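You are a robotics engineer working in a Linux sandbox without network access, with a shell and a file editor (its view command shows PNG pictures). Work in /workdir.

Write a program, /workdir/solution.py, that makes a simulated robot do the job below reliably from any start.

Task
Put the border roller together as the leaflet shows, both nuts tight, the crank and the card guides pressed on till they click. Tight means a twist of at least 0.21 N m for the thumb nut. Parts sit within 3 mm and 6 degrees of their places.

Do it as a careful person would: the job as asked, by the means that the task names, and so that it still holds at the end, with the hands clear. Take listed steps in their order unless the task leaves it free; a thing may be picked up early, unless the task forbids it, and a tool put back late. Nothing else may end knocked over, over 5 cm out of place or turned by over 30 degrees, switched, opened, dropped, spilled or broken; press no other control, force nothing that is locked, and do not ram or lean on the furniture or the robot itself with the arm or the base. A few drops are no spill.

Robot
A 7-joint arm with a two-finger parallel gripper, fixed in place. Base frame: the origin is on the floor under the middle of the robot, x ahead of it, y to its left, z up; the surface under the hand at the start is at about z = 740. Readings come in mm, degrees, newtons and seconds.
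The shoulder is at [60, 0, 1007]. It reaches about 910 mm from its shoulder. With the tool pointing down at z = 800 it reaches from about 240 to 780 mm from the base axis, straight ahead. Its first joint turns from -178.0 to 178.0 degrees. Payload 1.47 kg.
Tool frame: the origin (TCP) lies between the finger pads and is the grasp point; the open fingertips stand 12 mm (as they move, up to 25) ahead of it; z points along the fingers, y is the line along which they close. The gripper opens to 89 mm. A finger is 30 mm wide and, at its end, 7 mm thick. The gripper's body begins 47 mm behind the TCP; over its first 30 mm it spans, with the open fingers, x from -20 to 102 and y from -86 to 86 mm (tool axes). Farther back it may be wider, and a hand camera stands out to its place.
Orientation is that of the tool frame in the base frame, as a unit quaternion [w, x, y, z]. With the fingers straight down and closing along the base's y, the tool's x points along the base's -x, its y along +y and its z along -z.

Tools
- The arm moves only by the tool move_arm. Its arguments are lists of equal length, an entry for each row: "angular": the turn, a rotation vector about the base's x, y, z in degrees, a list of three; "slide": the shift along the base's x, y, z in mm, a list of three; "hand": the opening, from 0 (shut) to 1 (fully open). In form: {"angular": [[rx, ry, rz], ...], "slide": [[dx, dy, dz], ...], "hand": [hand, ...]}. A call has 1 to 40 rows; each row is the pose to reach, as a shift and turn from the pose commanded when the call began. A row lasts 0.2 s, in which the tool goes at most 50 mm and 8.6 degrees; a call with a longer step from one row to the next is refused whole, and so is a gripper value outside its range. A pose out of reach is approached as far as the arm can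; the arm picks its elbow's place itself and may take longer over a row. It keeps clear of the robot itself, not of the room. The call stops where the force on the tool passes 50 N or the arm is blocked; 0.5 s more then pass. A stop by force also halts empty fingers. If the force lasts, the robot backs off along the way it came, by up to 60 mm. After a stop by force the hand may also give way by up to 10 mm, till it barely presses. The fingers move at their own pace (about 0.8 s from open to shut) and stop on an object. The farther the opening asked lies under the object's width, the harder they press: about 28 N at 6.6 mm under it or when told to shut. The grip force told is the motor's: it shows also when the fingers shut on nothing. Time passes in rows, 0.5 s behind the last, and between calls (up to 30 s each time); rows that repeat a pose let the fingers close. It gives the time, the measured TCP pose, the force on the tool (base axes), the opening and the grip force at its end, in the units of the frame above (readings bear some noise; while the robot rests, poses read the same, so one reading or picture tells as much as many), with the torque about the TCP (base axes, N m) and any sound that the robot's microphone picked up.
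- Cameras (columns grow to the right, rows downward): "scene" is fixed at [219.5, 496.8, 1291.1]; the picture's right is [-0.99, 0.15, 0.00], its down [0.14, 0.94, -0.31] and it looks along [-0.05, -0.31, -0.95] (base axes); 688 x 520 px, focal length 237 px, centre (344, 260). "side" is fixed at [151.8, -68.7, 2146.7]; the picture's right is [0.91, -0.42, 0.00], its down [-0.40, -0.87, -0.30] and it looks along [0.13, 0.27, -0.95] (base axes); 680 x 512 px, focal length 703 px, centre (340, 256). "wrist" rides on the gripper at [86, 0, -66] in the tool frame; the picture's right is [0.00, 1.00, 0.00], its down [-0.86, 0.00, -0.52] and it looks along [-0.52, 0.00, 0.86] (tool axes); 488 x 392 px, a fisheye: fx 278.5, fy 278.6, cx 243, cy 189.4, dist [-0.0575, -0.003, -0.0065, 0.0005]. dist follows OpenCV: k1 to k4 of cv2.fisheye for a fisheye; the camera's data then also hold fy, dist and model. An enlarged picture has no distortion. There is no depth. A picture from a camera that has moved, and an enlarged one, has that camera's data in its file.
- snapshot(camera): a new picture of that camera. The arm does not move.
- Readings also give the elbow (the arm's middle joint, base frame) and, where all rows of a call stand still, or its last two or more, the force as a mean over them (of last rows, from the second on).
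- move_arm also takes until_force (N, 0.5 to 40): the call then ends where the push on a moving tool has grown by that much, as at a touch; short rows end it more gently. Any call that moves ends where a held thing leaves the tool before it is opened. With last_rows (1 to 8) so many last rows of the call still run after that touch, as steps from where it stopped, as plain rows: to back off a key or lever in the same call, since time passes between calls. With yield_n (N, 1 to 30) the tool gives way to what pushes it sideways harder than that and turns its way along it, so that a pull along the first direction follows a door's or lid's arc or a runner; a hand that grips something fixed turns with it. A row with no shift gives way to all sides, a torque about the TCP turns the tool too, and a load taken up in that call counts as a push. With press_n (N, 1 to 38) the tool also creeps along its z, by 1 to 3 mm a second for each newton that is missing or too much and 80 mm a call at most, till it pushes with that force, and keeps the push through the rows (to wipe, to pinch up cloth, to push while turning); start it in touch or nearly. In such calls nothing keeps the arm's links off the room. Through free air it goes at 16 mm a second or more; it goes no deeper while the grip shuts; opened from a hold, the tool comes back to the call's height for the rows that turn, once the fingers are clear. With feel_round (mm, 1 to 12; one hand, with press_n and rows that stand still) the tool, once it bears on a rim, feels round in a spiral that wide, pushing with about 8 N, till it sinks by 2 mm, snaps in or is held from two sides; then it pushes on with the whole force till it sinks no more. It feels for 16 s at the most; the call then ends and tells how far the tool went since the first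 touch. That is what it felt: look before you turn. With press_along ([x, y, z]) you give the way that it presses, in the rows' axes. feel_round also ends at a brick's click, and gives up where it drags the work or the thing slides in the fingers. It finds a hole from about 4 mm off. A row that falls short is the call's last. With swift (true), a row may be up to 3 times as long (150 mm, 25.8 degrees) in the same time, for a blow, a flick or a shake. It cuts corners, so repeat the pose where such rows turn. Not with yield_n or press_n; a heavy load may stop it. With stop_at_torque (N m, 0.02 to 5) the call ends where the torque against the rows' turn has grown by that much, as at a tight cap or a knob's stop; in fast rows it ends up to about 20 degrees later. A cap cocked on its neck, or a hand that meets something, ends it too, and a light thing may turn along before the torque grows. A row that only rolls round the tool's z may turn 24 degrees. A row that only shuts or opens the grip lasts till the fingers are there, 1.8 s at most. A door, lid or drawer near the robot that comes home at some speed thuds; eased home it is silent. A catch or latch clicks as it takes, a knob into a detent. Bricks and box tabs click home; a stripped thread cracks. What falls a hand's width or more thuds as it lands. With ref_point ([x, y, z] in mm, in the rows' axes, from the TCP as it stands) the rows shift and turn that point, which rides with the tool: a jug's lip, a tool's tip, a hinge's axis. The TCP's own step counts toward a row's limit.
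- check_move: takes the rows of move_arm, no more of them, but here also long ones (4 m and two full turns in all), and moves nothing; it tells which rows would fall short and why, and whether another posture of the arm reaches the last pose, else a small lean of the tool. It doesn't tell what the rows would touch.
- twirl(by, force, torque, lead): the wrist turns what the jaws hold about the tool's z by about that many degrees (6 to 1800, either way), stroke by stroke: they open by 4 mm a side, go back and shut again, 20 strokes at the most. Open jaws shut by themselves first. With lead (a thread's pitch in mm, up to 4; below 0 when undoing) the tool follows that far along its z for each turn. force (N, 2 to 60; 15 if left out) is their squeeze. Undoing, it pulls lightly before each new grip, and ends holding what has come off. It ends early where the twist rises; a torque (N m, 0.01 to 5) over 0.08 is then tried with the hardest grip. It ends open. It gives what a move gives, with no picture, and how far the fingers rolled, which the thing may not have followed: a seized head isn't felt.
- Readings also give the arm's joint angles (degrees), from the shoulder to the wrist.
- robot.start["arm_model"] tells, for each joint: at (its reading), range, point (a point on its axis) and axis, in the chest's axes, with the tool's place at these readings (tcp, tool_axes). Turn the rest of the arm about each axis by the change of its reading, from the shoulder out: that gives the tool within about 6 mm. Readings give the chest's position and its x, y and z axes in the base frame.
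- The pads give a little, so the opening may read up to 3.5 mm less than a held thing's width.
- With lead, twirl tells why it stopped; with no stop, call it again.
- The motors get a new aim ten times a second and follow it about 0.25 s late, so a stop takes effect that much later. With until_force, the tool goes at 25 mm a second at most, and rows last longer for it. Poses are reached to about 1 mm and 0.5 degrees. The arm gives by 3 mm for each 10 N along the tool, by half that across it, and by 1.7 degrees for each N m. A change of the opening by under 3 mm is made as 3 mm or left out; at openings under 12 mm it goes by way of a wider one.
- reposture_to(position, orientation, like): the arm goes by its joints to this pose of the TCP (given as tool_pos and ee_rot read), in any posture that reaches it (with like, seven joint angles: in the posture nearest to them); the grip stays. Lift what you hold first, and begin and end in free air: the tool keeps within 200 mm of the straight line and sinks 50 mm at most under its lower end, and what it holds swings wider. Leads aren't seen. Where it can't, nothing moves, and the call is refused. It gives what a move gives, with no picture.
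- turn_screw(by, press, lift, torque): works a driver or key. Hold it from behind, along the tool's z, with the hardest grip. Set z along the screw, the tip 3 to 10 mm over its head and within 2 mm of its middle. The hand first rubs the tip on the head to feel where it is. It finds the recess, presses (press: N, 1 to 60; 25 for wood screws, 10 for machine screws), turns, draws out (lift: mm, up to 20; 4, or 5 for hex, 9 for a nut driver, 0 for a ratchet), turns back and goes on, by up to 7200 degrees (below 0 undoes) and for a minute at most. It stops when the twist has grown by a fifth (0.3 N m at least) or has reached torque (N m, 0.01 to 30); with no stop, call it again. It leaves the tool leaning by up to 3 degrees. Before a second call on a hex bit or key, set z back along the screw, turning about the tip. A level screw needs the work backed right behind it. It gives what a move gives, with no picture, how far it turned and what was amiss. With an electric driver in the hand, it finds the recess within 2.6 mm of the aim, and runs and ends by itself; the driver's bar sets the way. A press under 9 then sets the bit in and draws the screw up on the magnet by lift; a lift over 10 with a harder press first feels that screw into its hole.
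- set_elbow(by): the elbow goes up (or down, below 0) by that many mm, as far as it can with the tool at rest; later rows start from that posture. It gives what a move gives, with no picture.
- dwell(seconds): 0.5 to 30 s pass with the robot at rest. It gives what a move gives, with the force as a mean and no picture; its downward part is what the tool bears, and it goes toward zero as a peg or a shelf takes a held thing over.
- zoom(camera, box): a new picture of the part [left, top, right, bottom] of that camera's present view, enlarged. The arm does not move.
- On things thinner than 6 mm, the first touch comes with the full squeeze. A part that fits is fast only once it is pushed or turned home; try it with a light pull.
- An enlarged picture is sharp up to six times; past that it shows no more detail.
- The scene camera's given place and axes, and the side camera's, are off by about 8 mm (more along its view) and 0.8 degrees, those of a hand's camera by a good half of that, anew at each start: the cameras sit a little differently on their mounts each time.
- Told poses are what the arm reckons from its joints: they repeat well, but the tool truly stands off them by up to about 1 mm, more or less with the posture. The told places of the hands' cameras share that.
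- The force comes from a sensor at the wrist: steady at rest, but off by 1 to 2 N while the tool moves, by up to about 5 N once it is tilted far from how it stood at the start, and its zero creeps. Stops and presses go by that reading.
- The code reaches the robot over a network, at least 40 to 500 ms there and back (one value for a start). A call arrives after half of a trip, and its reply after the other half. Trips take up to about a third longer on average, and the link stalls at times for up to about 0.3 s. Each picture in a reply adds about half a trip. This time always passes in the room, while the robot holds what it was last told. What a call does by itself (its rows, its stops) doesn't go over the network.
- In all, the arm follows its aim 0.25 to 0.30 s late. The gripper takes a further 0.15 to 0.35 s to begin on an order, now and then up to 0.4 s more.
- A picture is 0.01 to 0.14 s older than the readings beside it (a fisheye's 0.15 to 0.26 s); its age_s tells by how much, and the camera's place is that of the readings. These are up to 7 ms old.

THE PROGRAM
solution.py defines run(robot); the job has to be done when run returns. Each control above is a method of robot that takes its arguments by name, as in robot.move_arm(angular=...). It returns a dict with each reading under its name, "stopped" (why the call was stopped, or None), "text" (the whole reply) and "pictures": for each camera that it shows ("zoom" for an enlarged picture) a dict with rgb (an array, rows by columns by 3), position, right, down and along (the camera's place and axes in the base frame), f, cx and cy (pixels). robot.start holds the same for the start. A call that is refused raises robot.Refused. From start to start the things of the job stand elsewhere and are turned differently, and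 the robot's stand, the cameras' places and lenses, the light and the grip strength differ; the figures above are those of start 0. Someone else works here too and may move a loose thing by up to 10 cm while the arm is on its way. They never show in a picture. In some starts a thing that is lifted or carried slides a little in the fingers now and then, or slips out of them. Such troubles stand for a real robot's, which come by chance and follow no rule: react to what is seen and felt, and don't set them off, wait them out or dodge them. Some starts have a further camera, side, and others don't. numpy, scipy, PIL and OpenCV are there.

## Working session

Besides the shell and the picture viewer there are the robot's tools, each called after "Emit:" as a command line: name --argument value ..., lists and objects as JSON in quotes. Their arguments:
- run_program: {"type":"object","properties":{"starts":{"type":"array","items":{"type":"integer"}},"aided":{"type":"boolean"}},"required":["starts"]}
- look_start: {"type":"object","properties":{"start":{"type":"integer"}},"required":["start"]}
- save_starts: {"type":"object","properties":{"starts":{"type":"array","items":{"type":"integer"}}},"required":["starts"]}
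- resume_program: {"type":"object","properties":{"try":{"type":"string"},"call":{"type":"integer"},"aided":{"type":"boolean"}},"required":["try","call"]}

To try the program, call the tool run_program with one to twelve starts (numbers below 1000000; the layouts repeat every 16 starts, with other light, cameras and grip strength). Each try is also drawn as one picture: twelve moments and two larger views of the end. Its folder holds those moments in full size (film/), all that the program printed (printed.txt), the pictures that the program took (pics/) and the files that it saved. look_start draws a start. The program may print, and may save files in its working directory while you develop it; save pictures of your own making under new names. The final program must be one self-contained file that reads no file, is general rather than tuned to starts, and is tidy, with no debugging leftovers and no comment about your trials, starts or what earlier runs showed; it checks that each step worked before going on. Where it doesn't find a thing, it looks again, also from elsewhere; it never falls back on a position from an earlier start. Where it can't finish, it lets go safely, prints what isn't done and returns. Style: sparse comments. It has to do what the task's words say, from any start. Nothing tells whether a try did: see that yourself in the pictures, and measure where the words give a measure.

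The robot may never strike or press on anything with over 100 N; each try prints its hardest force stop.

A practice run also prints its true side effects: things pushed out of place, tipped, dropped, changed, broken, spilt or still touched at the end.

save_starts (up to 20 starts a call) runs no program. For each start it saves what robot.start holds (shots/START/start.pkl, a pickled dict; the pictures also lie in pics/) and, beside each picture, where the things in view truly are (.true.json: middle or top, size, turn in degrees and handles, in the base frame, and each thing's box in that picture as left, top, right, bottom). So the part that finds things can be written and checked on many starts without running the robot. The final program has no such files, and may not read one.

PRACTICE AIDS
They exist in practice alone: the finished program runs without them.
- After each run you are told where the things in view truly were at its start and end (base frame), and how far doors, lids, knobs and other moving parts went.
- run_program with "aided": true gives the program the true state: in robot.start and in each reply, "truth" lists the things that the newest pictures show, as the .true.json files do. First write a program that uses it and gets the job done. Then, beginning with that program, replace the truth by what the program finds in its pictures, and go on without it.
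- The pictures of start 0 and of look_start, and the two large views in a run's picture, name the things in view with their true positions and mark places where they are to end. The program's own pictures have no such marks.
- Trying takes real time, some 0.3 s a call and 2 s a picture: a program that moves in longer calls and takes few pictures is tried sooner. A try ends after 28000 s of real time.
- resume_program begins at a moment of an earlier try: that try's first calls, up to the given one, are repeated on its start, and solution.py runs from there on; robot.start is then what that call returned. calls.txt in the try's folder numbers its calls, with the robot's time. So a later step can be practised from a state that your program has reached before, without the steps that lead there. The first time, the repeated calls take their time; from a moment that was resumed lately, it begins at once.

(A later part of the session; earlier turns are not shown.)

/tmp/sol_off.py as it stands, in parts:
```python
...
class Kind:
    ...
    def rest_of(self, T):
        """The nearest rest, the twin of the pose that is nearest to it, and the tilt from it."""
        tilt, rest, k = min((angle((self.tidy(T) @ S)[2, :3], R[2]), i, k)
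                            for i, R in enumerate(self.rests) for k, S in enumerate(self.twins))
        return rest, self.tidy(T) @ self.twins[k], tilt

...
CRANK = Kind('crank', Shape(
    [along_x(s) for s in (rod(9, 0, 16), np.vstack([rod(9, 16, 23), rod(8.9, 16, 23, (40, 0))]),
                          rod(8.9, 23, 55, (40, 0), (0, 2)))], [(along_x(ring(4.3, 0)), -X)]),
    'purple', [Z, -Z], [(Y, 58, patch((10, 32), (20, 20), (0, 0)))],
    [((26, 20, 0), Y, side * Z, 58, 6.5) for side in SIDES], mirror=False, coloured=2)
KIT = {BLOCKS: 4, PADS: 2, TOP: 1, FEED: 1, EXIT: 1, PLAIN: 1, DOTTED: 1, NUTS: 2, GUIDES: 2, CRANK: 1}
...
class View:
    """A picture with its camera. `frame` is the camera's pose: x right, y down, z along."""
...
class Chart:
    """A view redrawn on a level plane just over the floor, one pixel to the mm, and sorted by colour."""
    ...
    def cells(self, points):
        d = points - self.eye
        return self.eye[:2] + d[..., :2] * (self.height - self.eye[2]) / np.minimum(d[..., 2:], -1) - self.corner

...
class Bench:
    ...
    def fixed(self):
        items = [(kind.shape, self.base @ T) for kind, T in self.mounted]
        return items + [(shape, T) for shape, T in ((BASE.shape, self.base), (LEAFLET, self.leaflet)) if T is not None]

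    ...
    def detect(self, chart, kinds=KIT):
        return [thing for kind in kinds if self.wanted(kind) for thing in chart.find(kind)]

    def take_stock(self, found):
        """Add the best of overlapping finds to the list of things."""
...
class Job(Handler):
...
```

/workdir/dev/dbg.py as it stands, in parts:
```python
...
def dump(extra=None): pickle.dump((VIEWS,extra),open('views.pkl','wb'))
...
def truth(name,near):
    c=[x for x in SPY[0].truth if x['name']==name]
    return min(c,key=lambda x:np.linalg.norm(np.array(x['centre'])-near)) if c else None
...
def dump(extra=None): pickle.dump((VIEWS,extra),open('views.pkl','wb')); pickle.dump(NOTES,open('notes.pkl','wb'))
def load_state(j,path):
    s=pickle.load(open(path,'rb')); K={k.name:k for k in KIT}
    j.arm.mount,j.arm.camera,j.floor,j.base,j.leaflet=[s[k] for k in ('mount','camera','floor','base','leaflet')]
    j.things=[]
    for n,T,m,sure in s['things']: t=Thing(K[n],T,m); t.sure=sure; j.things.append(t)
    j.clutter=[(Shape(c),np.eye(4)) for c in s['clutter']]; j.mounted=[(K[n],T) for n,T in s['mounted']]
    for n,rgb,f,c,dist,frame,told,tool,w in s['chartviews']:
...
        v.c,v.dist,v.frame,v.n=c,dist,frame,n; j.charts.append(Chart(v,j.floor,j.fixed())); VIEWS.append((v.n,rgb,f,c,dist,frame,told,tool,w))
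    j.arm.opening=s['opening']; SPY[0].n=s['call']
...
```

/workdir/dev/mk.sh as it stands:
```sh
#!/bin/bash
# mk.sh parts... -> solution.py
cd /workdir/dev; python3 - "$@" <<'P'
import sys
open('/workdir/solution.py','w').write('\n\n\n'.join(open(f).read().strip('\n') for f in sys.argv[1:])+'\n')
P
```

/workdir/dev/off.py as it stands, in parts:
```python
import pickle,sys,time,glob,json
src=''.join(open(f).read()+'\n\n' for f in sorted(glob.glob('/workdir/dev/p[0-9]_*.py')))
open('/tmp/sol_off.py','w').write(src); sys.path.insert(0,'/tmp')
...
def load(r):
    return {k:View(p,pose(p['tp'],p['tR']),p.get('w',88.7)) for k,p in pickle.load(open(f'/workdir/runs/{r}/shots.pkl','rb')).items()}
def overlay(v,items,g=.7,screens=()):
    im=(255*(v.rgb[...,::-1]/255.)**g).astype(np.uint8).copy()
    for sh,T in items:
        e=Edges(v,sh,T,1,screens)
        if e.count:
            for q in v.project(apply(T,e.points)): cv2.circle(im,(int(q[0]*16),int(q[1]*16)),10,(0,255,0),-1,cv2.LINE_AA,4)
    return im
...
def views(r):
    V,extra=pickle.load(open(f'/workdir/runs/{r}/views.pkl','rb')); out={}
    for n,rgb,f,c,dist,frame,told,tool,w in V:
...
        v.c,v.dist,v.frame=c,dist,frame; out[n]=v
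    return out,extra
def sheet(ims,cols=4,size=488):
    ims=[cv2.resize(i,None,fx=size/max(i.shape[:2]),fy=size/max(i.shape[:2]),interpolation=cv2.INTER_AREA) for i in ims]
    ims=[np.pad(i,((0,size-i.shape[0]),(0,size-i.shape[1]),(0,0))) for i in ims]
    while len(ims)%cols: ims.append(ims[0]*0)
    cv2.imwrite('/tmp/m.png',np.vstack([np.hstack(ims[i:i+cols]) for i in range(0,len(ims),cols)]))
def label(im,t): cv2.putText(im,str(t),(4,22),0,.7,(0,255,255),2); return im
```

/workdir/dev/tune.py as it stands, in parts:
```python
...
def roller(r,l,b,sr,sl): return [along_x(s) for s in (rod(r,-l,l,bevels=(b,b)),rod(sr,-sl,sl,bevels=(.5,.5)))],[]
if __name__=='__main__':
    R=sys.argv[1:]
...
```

```bash
cd /workdir/dev; cat > bench.py <<'E'
import sys; sys.path.insert(0,'/workdir/dev')
from off import *
from multiprocessing import Pool
import os
def mkview(t):
    n,rgb,f,c,dist,frame,told,tool,w=t
    v=View(dict(rgb=rgb if rgb.ndim==3 else cv2.imdecode(rgb,1),f=f[0],fy=f[1],cx=c[0],cy=c[1],position=told[:3,3],right=told[:3,0],down=told[:3,1],along=told[:3,2]),tool,w)
    v.c,v.dist,v.frame,v.n=c,dist,frame,n; return v
def truth_of(r):
    s=int(r.split('start')[1])%16
    return pickle.load(open(f'/workdir/dev/truth.pkl','rb'))[s]
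def setup(r):
    s=pickle.load(open(f'/workdir/runs/{r}/state0.pkl','rb')); st=pickle.load(open(f'/workdir/runs/{r}/start.pkl','rb'))
    class R: start=st; Refused=Exception
    b=Job(R()); b.floor,b.base,b.leaflet,b.arm.mount=s['floor'],s['base'],s['leaflet'],s['mount']
    b.charts=[Chart(mkview(t),b.floor,b.fixed()) for t in s['chartviews']]
    return b,st
def one(r):
    cv2.setNumThreads(1)
    b,st=setup(r); t=time.time(); b.take_stock([th for c in b.charts for th in b.detect(c)])
    tr=st.get('truth') or truth_of(r); out=r[4:]+' %.0fs '%(time.time()-t); miss=[]; used=set()
    for k in KIT:
        out+='|'+k.name[:3]
        for x in [x for x in tr if x['name']==k.name]:
            c=[th for th in b.things if th.kind is k and np.linalg.norm(th.middle-x['centre'])<9]
            if c: out+=' %02.0f%s'%(c[0].merit*100,'r%d'%k.rest_of(c[0].T)[0] if k.rest_of(c[0].T)[0] else ''); used.add(id(c[0]))
            else: out+=' --'
            if not c or c[0].merit<0.45: miss.append((r,k.name,x['centre']))
        f=[th.merit for th in b.things if th.kind is k and id(th) not in used and (th.merit>0.38 or k is CRANK)]
        if f: out+=' F'+','.join('%02.0f'%(m*100) for m in f)
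    return out,miss
def maskpic(c):
    im=np.zeros_like(c.rgb,dtype=np.uint8)
    for k,col in dict(mat=(90,90,90),wood=(40,80,130),purple=(200,0,200),red=(0,0,255),teal=(200,200,0),yellow=(0,255,255),white=(255,255,255),black=(255,0,0),dotted=(0,255,0)).items(): im[c.masks[k]>0]=col
    return im
if __name__=='__main__':
    with Pool(2) as p: res=p.map(one,sys.argv[1:])
    miss=[]
    for o,m in res: print(o); miss+=m
    ims=[]
    for r,name,p in miss[:24]:
        b,_=setup(r); p=np.array(p,float)
        def sc(c):
            q=c.cells(p).astype(int); w=np.pad(c.seen,400)[q[1]+360:q[1]+440,q[0]+360:q[0]+440] if (q>-300).all() else np.zeros(1)
            return w.sum()
        c=max(b.charts,key=sc); q=c.cells(p).astype(int).clip(-300,1000); h=75
        cut=lambda im: np.pad(im,((500,500),(500,500),(0,0)))[q[1]+500-h:q[1]+500+h,q[0]+500-h:q[0]+500+h]
        a=cut((255*(c.rgb[...,::-1]/255)**.7).astype(np.uint8)).copy(); cv2.putText(a,r.split('start')[1]+name[:4],(2,12),0,.45,(0,255,255),1)
        ims+=[a,cut(maskpic(c))]
    if ims: sheet(ims,10,150)
E
python3 - <<'E'
import pickle,json,glob
T={}
for s in range(16):
    d={}
    for f in glob.glob(f'/workdir/shots/{s}/pics/*.true.json'):
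        j=json.load(open(f)); j=j if isinstance(j,list) else j.get('things',j)
        for x in j: d[(x['name'],tuple(x['centre']))]=x
    T[s]=list(d.values())
print([len(v) for v in T.values()]); pickle.dump(T,open('/workdir/dev/truth.pkl','wb'))
E
rm -f /tmp/m.png; OMP_NUM_THREADS=1 python3 bench.py 014_start0 018_start{1,2,3,4,5}
```

```text
[16, 16, 16, 16, 16, 16, 16, 16, 16, 16, 16, 16, 16, 16, 16, 16]
start0 14s |bea 70 62 69 52|pre 82 79|top 69|fee 70|exi 97|pla 54|dot 36|thu 65 67|car 80 78|cra F69
start1 14s |bea 55 -- 48 --|pre 50 61|top 83|fee 45|exi 57|pla 51|dot 34|thu 39 50|car 74 74 F52,48,41|cra F73
start2 13s |bea 52 -- 75r3 --|pre 71 62|top 89|fee 57|exi 98|pla 56|dot 60|thu 76 60|car 76 79 F48,48|cra F73
start3 15s |bea 59 74 -- 74|pre 76 73|top 96|fee 84|exi 46|pla 55|dot 64|thu 87 76|car 79 75|cra F78
start4 13s |bea 63 57 -- 68|pre 79 66|top 96|fee 66|exi 97|pla 76|dot -- F64|thu 95 74|car 81 83|cra F67
start5 14s |bea 72 40 -- 59|pre 80 70|top --|fee 61|exi 35|pla 68|dot -- F47|thu 36 75|car 85 89 F60,40|cra F71
```

View /tmp/m.png

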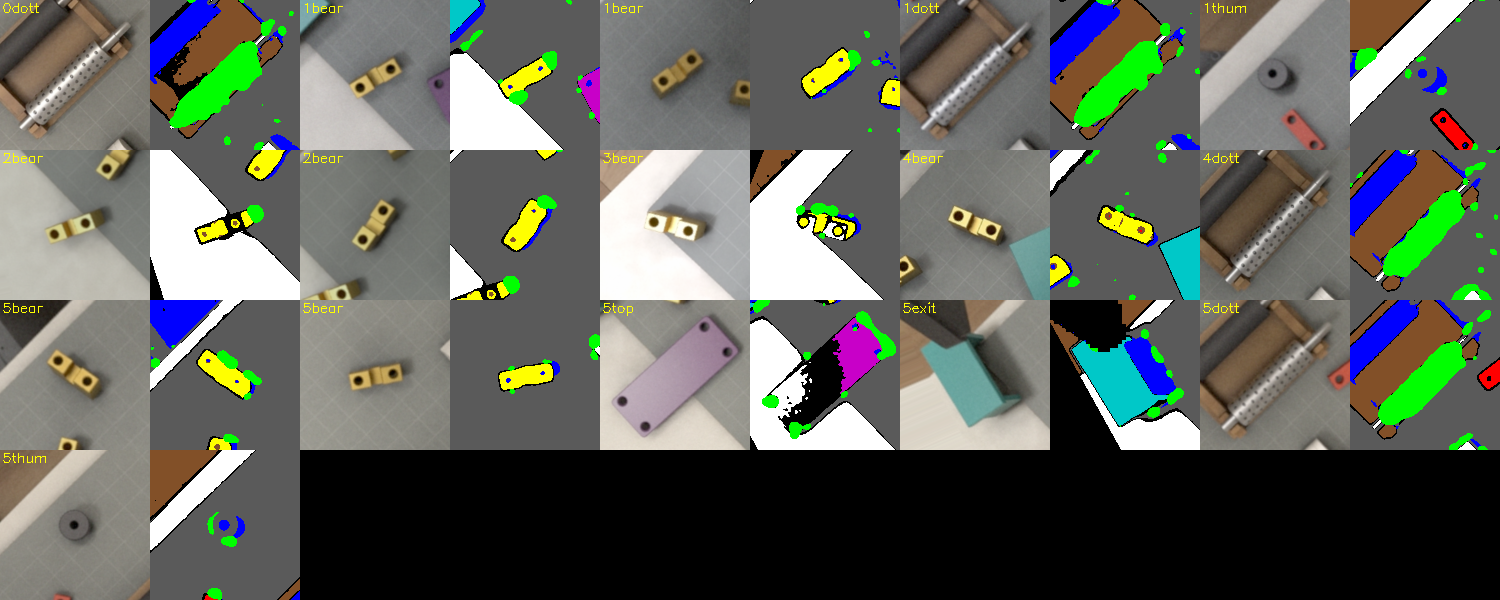

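```bash
cd /workdir/dev; rm -f /tmp/m.png; cat > /tmp/f.py <<'E'
import sys; sys.path.insert(0,'/workdir/dev')
from off import *
V,ex=views('018_start1'); ns=sorted(V); print([n for n in ns if 48<n<62 or 200<n<230])
V4,ex4=views('018_start4'); 
sheet([label(overlay(V[n],[]),n) for n in (208,[n for n in ns if 222<n<228][0],[n for n in ns if 58<n<62][0])]+[label(overlay(V4[628],[]),628)],4,400)
E
python3 /tmp/f.py
```

```text
[51, 54, 58, 61, 203, 208, 212, 215, 218, 222, 226, 229]
```

View /tmp/m.png

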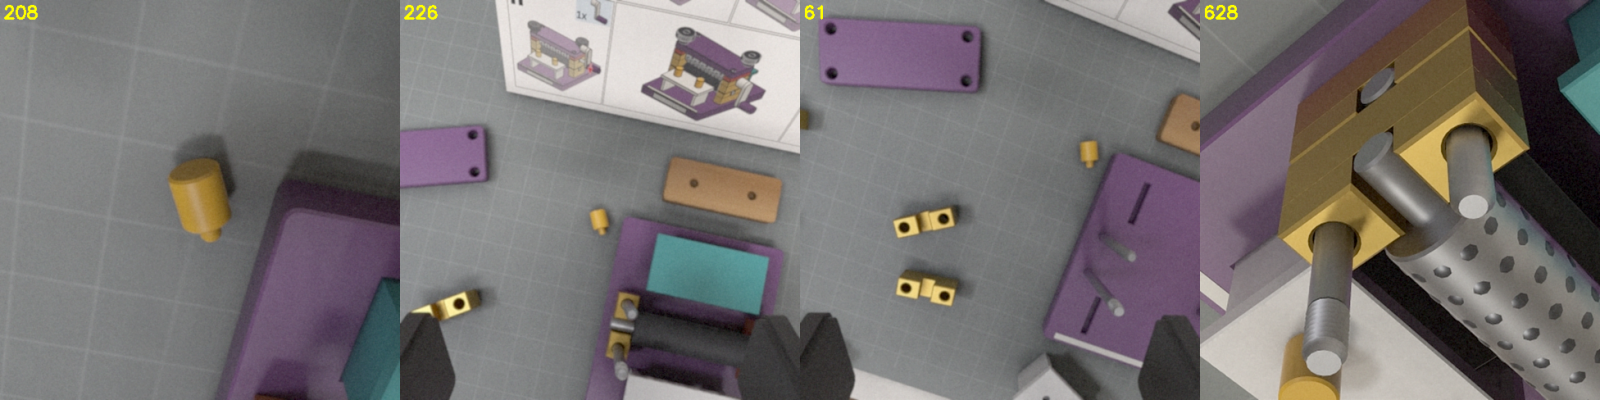

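```bash
cd /workdir/dev; wc -l *.py; cat go.sh; cat p1_geom.py p2_parts.py
```

```text
    50 bench.py
    58 bundle.py
    49 dbg.py
    36 dims.py
     8 ed.py
    36 lib0.py
    11 mont.py
    28 off.py
   125 old_vis.py
   208 p1_geom.py
   175 p2_parts.py
   154 p3_vis.py
   158 p4_find.py
   193 p5_arm.py
   253 p6_bench.py
   315 p7_hand.py
   312 p8_job.py
    14 t_1.py
    21 t_2.py
    14 t_3.py
    55 t_collect.py
    30 t_grip.py
    25 t_survey.py
    43 tune.py
  2371 total
#!/bin/bash
# go.sh [run step]
cd /workdir/dev
if [ -n "$1" ]; then sed -i "1s/.*/RESUME=('$1',$2)/" t_2.py; grep "STEP $2 " ../runs/$1/log.txt; else sed -i "1s/.*/RESUME=None/" t_2.py; fi
./mk.sh p[1-9]_*.py dbg.py t_2.py; cd /workdir; python3 -c "import solution"
"""Assembles the border roller.

Every part is a small 3-D model that is matched to the hand camera's pictures: on the table, in the
fingers and in its place. Lengths are in mm, angles in degrees, poses are 4 x 4 matrices.
"""
from dataclasses import dataclass
from functools import cached_property, lru_cache
from itertools import product

import cv2
import numpy as np
from scipy.optimize import least_squares
from scipy.spatial import ConvexHull
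from scipy.spatial.transform import Rotation

X, Y, Z = np.eye(3)


# ---------------------------------------------------------------- poses

def unit(v):
    return v / np.maximum(np.linalg.norm(v, axis=-1, keepdims=True), 1e-12)


def rot(axis, degrees):
    return Rotation.from_rotvec(np.asarray(axis, float) * degrees, degrees=True).as_matrix()


def rotvec(R):
    return Rotation.from_matrix(R).as_rotvec(degrees=True)


def pose(p=(0, 0, 0), R=None):
    T = np.eye(4)
    T[:3, 3] = p
    if R is not None:
        T[:3, :3] = R
    return T


def turn(axis, degrees):
    return pose(R=rot(axis, degrees))


def inv(T):
    return pose(-T[:3, :3].T @ T[:3, 3], T[:3, :3].T)


def apply(T, points):
    return np.asarray(points, float) @ T[:3, :3].T + T[:3, 3]


def step(d):
    """The pose of a small shift (mm) and turn (degrees)."""
    return pose(d[:3], rot(d[3:], 1))


def offset(A, B):
    """Shift and turn from pose A to pose B, in A's axes."""
    D = inv(A) @ B
    return np.r_[D[:3, 3], rotvec(D[:3, :3])]


def heading(v):
    return float(np.degrees(np.arctan2(v[1], v[0])))


def wrap(a):
    return (a + 180) % 360 - 180


def angle(a, b):
    return float(np.degrees(np.arccos(np.clip(unit(a) @ unit(b), -1, 1))))


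def reach(A, B):
    return float(np.linalg.norm(A[:3, 3] - B[:3, 3]))


def apart(A, B):
    return reach(A, B), float(np.linalg.norm(offset(A, B)[3:]))


def shifted(T, by):
    return pose(T[:3, 3] + by, T[:3, :3])


def between(A, B, t):
    return pose(A[:3, 3] + t * (B[:3, 3] - A[:3, 3]), rot(rotvec(B[:3, :3] @ A[:3, :3].T), t) @ A[:3, :3])


def swing(a, b):
    """The least rotation that takes direction a to direction b."""
    axis = np.cross(a, b)
    if np.linalg.norm(axis) < 1e-6:
        axis = np.cross(a, Y if abs(a[1]) < 0.9 else X)
    return rot(unit(axis), angle(a, b))


def about(point, R):
    return pose(point - R @ point, R)


# ---------------------------------------------------------------- shapes

def rect(w, d, z, at=(0, 0), corner=0.0):
    if not corner:
        return np.array([[at[0] + i * w / 2, at[1] + j * d / 2, z] for i, j in ((1, 1), (-1, 1), (-1, -1), (1, -1))])
    centres = rect(w - 2 * corner, d - 2 * corner, z, at)
    return np.array([c + corner * rot(Z, 90 * k + a)[:, 0] for k, c in enumerate(centres) for a in range(0, 91, 18)])


def ring(r, z, at=(0, 0), n=32):
    a = np.arange(n) * 2 * np.pi / n
    return np.c_[at[0] + r * np.cos(a), at[1] + r * np.sin(a), np.full(n, float(z))]


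def box(w, d, z0, z1, at=(0, 0), corner=0.0, bevel=0.0):
    loops = [rect(w, d, z0, at, corner), rect(w, d, z1 - bevel, at, corner)]
    if bevel:
        loops.append(rect(w - 2 * bevel, d - 2 * bevel, z1, at, corner and corner - bevel))
    return np.vstack(loops)


def lathe(profile, at=(0, 0)):
    return np.vstack([ring(r, z, at) for r, z in profile])


def rod(r, z0, z1, at=(0, 0), bevels=(0, 0)):
    lo, hi = bevels
    return lathe([(r - lo, z0)] * bool(lo) + [(r, z0 + lo), (r, z1 - hi)] + [(r - hi, z1)] * bool(hi), at)


def along_x(points):
    return points[:, [2, 0, 1]]


class Shape:
    """Convex solids, and closed lines (with their face's normal) that are drawn on them."""

    def __init__(self, solids, lines=(), creased=False):
        self.solids, self.lines, self.planes, edges, start = list(solids), list(lines), [], [], 0
        for points in solids:
            hull = ConvexHull(points)
            normals = hull.equations[:, :3]
            self.planes.append(np.unique(hull.equations.round(5), axis=0))
            for i, (corners, neighbours) in enumerate(zip(hull.simplices, hull.neighbors)):
                for k, j in enumerate(neighbours):
                    if j > i and normals[i] @ normals[j] < 0.9999:
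                        edges.append((*(np.delete(corners, k) + start), *normals[i], *normals[j], 0))
            start += len(points)
        for points, normal in lines:
            n = len(points)
            edges += [(start + i, start + (i + 1) % n, *normal, *normal, 1) for i in range(n)]
            start += n
        self.vertices = np.vstack(list(solids) + [points for points, _ in lines])
        edges = np.array(edges)
        self.ends, self.left, self.right = edges[:, :2].astype(int), edges[:, 2:5], edges[:, 5:8]
        self.drawn = edges[:, 8] > 0
        self.sharp = (np.einsum('ij,ij->i', self.left, self.right) < 0.5) & creased
        self.balls = [(s.mean(0), np.linalg.norm(s - s.mean(0), axis=1).max()) for s in solids]
        self.low, self.high = self.vertices.min(0), self.vertices.max(0)
        self.middle = (self.low + self.high) / 2
        self.radius = np.linalg.norm(self.vertices - self.middle, axis=1).max()

    @cached_property
    def skin(self):
        """Points all over the surface, about 3 mm apart (more on large things)."""
        pitch, points = max(3.0, self.radius / 36), []
        for solid in self.solids:
            for corners in solid[ConvexHull(solid).simplices]:
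                n = int(np.ptp(corners, axis=0).max() * 1.5 / pitch) + 2
                a, b = np.triu_indices(n)
                points.append(np.c_[a, b - a, n - 1 - b] @ corners / (n - 1))
        points = np.vstack(points)
        return points[np.unique((points / pitch).round(), axis=0, return_index=True)[1]]

    def hides(self, eye, points, slack=0.3):
        """Which points lie behind this shape, seen from the eye (all in its own axes)."""
        hidden, rays = np.zeros(len(points), bool), unit(points - eye)
        for planes, (centre, radius) in zip(self.planes, self.balls):
            near = np.flatnonzero(((centre - eye) ** 2).sum() - (rays @ (centre - eye)) ** 2 < radius ** 2)
            gap = planes[:, :3] @ eye + planes[:, 3] + slack
            rate = (points[near] - eye) @ planes[:, :3].T
            t = -gap / np.where(np.abs(rate) < 1e-9, 1e-9, rate)
            hidden[near] |= np.where(rate < 0, t, 0).max(1) < np.where(rate >= 0, t, 1).min(1).clip(max=1)
        return hidden

    def touches(self, points, margin):
        points = points[((points > self.low - margin) & (points < self.high + margin)).all(1)]
        for planes, (centre, radius) in zip(self.planes, self.balls):
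            near = points[((points - centre) ** 2).sum(1) < (radius + margin) ** 2]
            if ((near @ planes[:, :3].T + planes[:, 3]).max(1) < margin).any():
                return True
        return False

    def outline(self, eye, spacing):
        """Evenly spread places on the edges that show from the eye: (edge, fraction along it)."""
        a, b = self.vertices[self.ends[:, 0]], self.vertices[self.ends[:, 1]]
        view = unit(eye - a)
        left, right = np.einsum('ij,ij->i', view, self.left), np.einsum('ij,ij->i', view, self.right)
        inner = (np.minimum(left, right) > 0.12) & (self.drawn | self.sharp)
        edges = np.flatnonzero((left * right < 0) | inner)
        length = np.linalg.norm(np.cross(b - a, view), axis=1)[edges]
        total = np.cumsum(length)
        s = np.arange(spacing / 2, total[-1], spacing)
        k = np.searchsorted(total, s)
        return edges[k], 1 - (total[k] - s) / length[k]
# ---------------------------------------------------------------- the kit

SIDES = (-1, 1)
POST_X, POST_Y, POST_TOP = 55.0, 17.0, 105.0
DECK, BLOCK, NOTCH, PAD, BRIDGE, TABLE, SLOT = 18.0, 26.5, 15.0, 8.0, 12.0, 40.0, 7.0
MAT, CRADLE = 6.0, 7.5
LYING = (6, 6, 1.5, 2, 2, 8)


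def finger_reach(width):
    """How far the fingertips stand ahead of the TCP."""
    return np.sqrt(55 ** 2 - (width / 2 - 8.9) ** 2) - 29.8


@lru_cache(None)
def hand_shape(width, whole):
    tip, solids = finger_reach(width), []
    for side in SIDES:
        for half, corners in (
                (15, [(0, 0), (7, 0), (7, 17), (0, 17)]),
                (15, [(0, 16), (13, 16), (14, 37), (0, 37)]),
                (18, [(2, 36), (15, 36), (46, 62), (52, 80), (36, 90), (-2, 72)])):
            solids.append(np.array([[x, side * (width / 2 + out), tip - back]
                                    for out, back in corners for x in (-half, half)]))
    if not whole:
        return Shape(solids + [box(70, 130, -120, -42)])
    solids += [np.vstack([rect(46, 100, -49), rect(58, 106, -85), rect(78, 96, -150)]),
               box(84, 112, -250, -150, corner=38), box(26, 46, -144, -83, (-45, 0)), box(36, 32, -96, -48, (87, 0)),
               np.vstack([rect(24, 14, -75, (84, 0)), rect(24, 14, -132, (38, 0))])]
    return Shape(solids)


def hand(width, whole=True):
    """The gripper at an opening: whole, or only what can hide things from its camera."""
    return hand_shape(round(width), whole)


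def grip_pose(point, closing, approach, width, depth, aside=0.0):
    """The tool pose that has `point` at `depth` behind the fingertips and `aside` of the pads' middle."""
    R = np.column_stack([np.cross(closing, approach), closing, approach])
    return pose(np.asarray(point, float) - R @ [aside, 0, finger_reach(width) - depth], R)


def patch(*ranges):
    return np.array(list(product(*(np.linspace(a, b, int((b - a) / 1.5) + 1) for a, b in ranges))))


class Kind:
    """A kind of part.

    rests: the directions that can point up when it lies still, the one that it is taken from first.
    faces: (closing axis, width, points between the two faces) for any grip that only moves it.
    grips: (point, closing axis, approach, width, depth) for the grips that it is mounted with.
    """

    def __init__(self, name, shape, colour, rests, faces=(), grips=(), mirror=True, spin=None, coloured=None):
        self.name, self.shape, self.colour, self.faces, self.spin = name, shape, colour, faces, spin
        self.coloured = shape if coloured is None else Shape([shape.solids[coloured]])
        self.twins = [np.eye(4), turn(Z, 180)] if mirror else [np.eye(4)]
        normals = -ConvexHull(np.vstack(shape.solids)).equations[:, :3]
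        ups = [up if spin is not None else normals[(normals @ up).argmax()] for up in rests]
        self.rests = [swing(up, Z) for up in ups]
        self.grips = [(grip_pose(point, side * closing, approach, width, depth), width)
                      for point, closing, approach, width, depth in grips for side in SIDES]

    def lookalikes(self, T):
        """Poses whose outline is easily taken for this one's."""
        if self.spin is None or not self.spin[0]:
            return [T]
        return [self.tidy(T) @ pose(shift * X) @ turn(Z, yaw)
                for yaw in (0, 180)[:3 - len(self.twins)] for shift in (0, -7, 7)]

    def tidy(self, T):
        """The same placing, with a round part spun so that its y axis lies level."""
        if self.spin is None or abs(T[2, :3] @ self.spin) > 0.9:
            return T
        up = T[2, :3] - self.spin * (T[2, :3] @ self.spin)
        wanted = Z if self.spin[0] else X
        return T @ turn(self.spin, np.degrees(np.arctan2(np.cross(wanted, up) @ self.spin, wanted @ up)))

    def variants(self, T):
        T = self.tidy(T)
        if self.spin is not None and abs(T[2, :3] @ self.spin) > 0.9:
            return [T @ turn(self.spin, a) for a in range(0, 360, 20)]
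        return [T @ S for S in self.twins]

    def rest_of(self, T):
        """The nearest rest, the twin of the pose that is nearest to it, and the tilt from it."""
        tilt, rest, k = min((angle((self.tidy(T) @ S)[2, :3], R[2]), i, k)
                            for i, R in enumerate(self.rests) for k, S in enumerate(self.twins))
        return rest, self.tidy(T) @ self.twins[k], tilt

    def lying(self, rest, yaw, place):
        """The pose at rest with the part's middle over a place on a surface."""
        R = rot(Z, yaw) @ self.rests[rest]
        middle = R @ self.shape.middle
        return pose(np.asarray(place) - [middle[0], middle[1], (self.shape.vertices @ R[2]).min()], R)

    def middle(self, T):
        return apply(T, self.shape.middle)

    def bottom(self, T):
        return apply(T, self.shape.vertices)[:, 2].min()

    def miss(self, T, goal):
        """The distance and angle between two poses, symmetry aside."""
        if self.spin is None:
            return min(((reach(T, goal), apart(T @ S, goal)[1]) for S in self.twins), key=lambda m: m[1])
        return reach(T, goal), min(angle((T @ S)[:3, :3] @ self.spin, goal[:3, :3] @ self.spin) for S in self.twins)


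def holes(radius, z, places):
    return [(ring(radius, z, at), Z) for at in places]


def table_kind(name, colour, lines):
    solids = [box(86, 44, TABLE - 5.1, TABLE)] + [box(5, 36.2, 0, TABLE - 5.1, (i * 36, 0)) for i in SIDES]
    faces = [(Y, 44, patch((-20, 20), (0, 0), (34.5, 40))), (X, 77, patch((0, 0), (-18, 18), (0, 30)))]
    faces += [(Y, 36, patch((i * 36 - 2.5, i * 36 + 2.5), (0, 0), (0, 30))) for i in SIDES]
    return Kind(name, Shape(solids, lines, creased=True), colour, [Z, X, Y, -Z], faces, [((0, 0, TABLE), Y, -Z, 44, 9)])


def roller_kind(name, colour, long):
    solids = [rod(13, -46, 46, bevels=(0.8, 0.8)), rod(5, -64, 64, bevels=(0.5, 0.5))] + [rod(3.9, 64, 81, bevels=(0, 1.2))] * long
    return Kind(name, Shape([along_x(s) for s in solids]), colour, [Z], [(Y, 26, patch((-25, 25), (0, 0), (0, 0)))],
                [((0, 0, 0), Y, -Z, 26, 7)], mirror=not long, spin=X, coloured=0)


POSTS = [(0, j * POST_Y) for j in SIDES]
CORNERS = [(i * POST_X, j * POST_Y) for i in SIDES for j in SIDES]
GUIDE_HOLES = [(i * 24, 0) for i in SIDES]

BASE = Kind('base', Shape(
    [box(140, 176, 0.6, DECK, corner=4.4, bevel=0.5)]
    + [rod(3.9, DECK, POST_TOP if x * y > 0 else 89.4, (x, y), (0, 1.2)) for x, y in CORNERS],
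    [(rect(6.2, 37.3, DECK, (i * 36, j * 54)), Z) for i in SIDES for j in SIDES]
    + [(rect(120.4, 5.2, DECK + 0.2, (0, -82.6)), Z)]), 'purple', [Z], mirror=False, coloured=0)
BLOCKS = Kind('bearing block', Shape(
    [box(16.2, 50.2, 0, NOTCH)] + [box(16.2, 19.7, NOTCH, 25, (0, j * 15.25)) for j in SIDES],
    holes(4.5, 25, POSTS)), 'yellow', [Z, X, Y, -Z],
    [(Y, 50, patch((-8, 8), (0, 0), (0, 26))), (X, 16, patch((0, 0), (-25, 25), (0, 26)))],
    [((0, 0, BLOCK), Y, -Z, 50, 8.5)])
PADS = Kind('pressure pad', Shape([box(16, 50, 0, PAD, bevel=1)], holes(4.4, PAD - 1, POSTS)), 'red', [Z, X],
            [(Y, 50, patch((-8, 8), (0, 0), (0, 7))), (X, 16, patch((0, 0), (-25, 25), (0, 7)))],
            [((0, 0, PAD), Y, -Z, 50, 6.5)])
TOP = Kind('top bridge', Shape([box(130, 50, 0, BRIDGE, corner=4.3, bevel=1.1)], holes(4.5, BRIDGE - 1.1, CORNERS)),
           'purple', [Z], [(Y, 50, patch((-25, 25), (0, 0), (0, 11)))], [((0, 0, BRIDGE), Y, -Z, 50, 9.5)])
FEED = table_kind('feed table', 'white', holes(3.2, TABLE, GUIDE_HOLES))
EXIT = table_kind('exit table', 'teal', [])
PLAIN = roller_kind('plain roller', 'black', False)
DOTTED = roller_kind('dotted roller', 'dotted', True)
NUTS = Kind('thumb nut', Shape([rod(8.5, 0, 8.3), rod(15.25, 8.3, 18.3, bevels=(1.4, 1.4))], holes(4.75, 18.3, [(0, 0)])),
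            'black knob', [Z, X, -Z], [(Y, 30, patch((0, 0), (0, 0), (9, 17)))], [((0, 0, 18), Y, -Z, 30, 10)],
            mirror=False, spin=Z)
GUIDES = Kind('card guide', Shape([rod(6.92, 0, 15.9, bevels=(0.5, 0.5)), rod(2.9, -5.7, 0, bevels=(1, 0))]), 'yellow', [X, -Z],
              [(Y, 14, patch((0, 0), (0, 0), (0.7, 15.3)))], mirror=False, spin=Z)
GUIDES.grips = [(grip_pose((-5.5, 0, 10.5), -Y, rot(Y, -65) @ -X, 14, 0, -15), 14)]
CRANK = Kind('crank', Shape(
    [along_x(s) for s in (rod(9, 0, 16), np.vstack([rod(9, 16, 23), rod(8.9, 16, 23, (40, 0))]),
                          rod(8.9, 23, 55, (40, 0), (0, 2)))], [(along_x(ring(4.3, 0)), -X)]),
    'purple', [Z, -Z], [(Y, 58, patch((10, 32), (20, 20), (0, 0)))],
    [((26, 20, 0), Y, side * Z, 58, 6.5) for side in SIDES], mirror=False, coloured=2)

KIT = {BLOCKS: 4, PADS: 2, TOP: 1, FEED: 1, EXIT: 1, PLAIN: 1, DOTTED: 1, NUTS: 2, GUIDES: 2, CRANK: 1}
LEAFLET = Shape([np.array([[i * 211.3, y, z] for i in SIDES for y, z in ((0, 1), (150, 263), (200, 1))])])


class Thing:
    def __init__(self, kind, T, merit=0.0):
        self.kind, self.T, self.merit = kind, T, merit
        self.sure, self.felt = True, -np.inf

    @property
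    def middle(self):
        return self.kind.middle(self.T)
```

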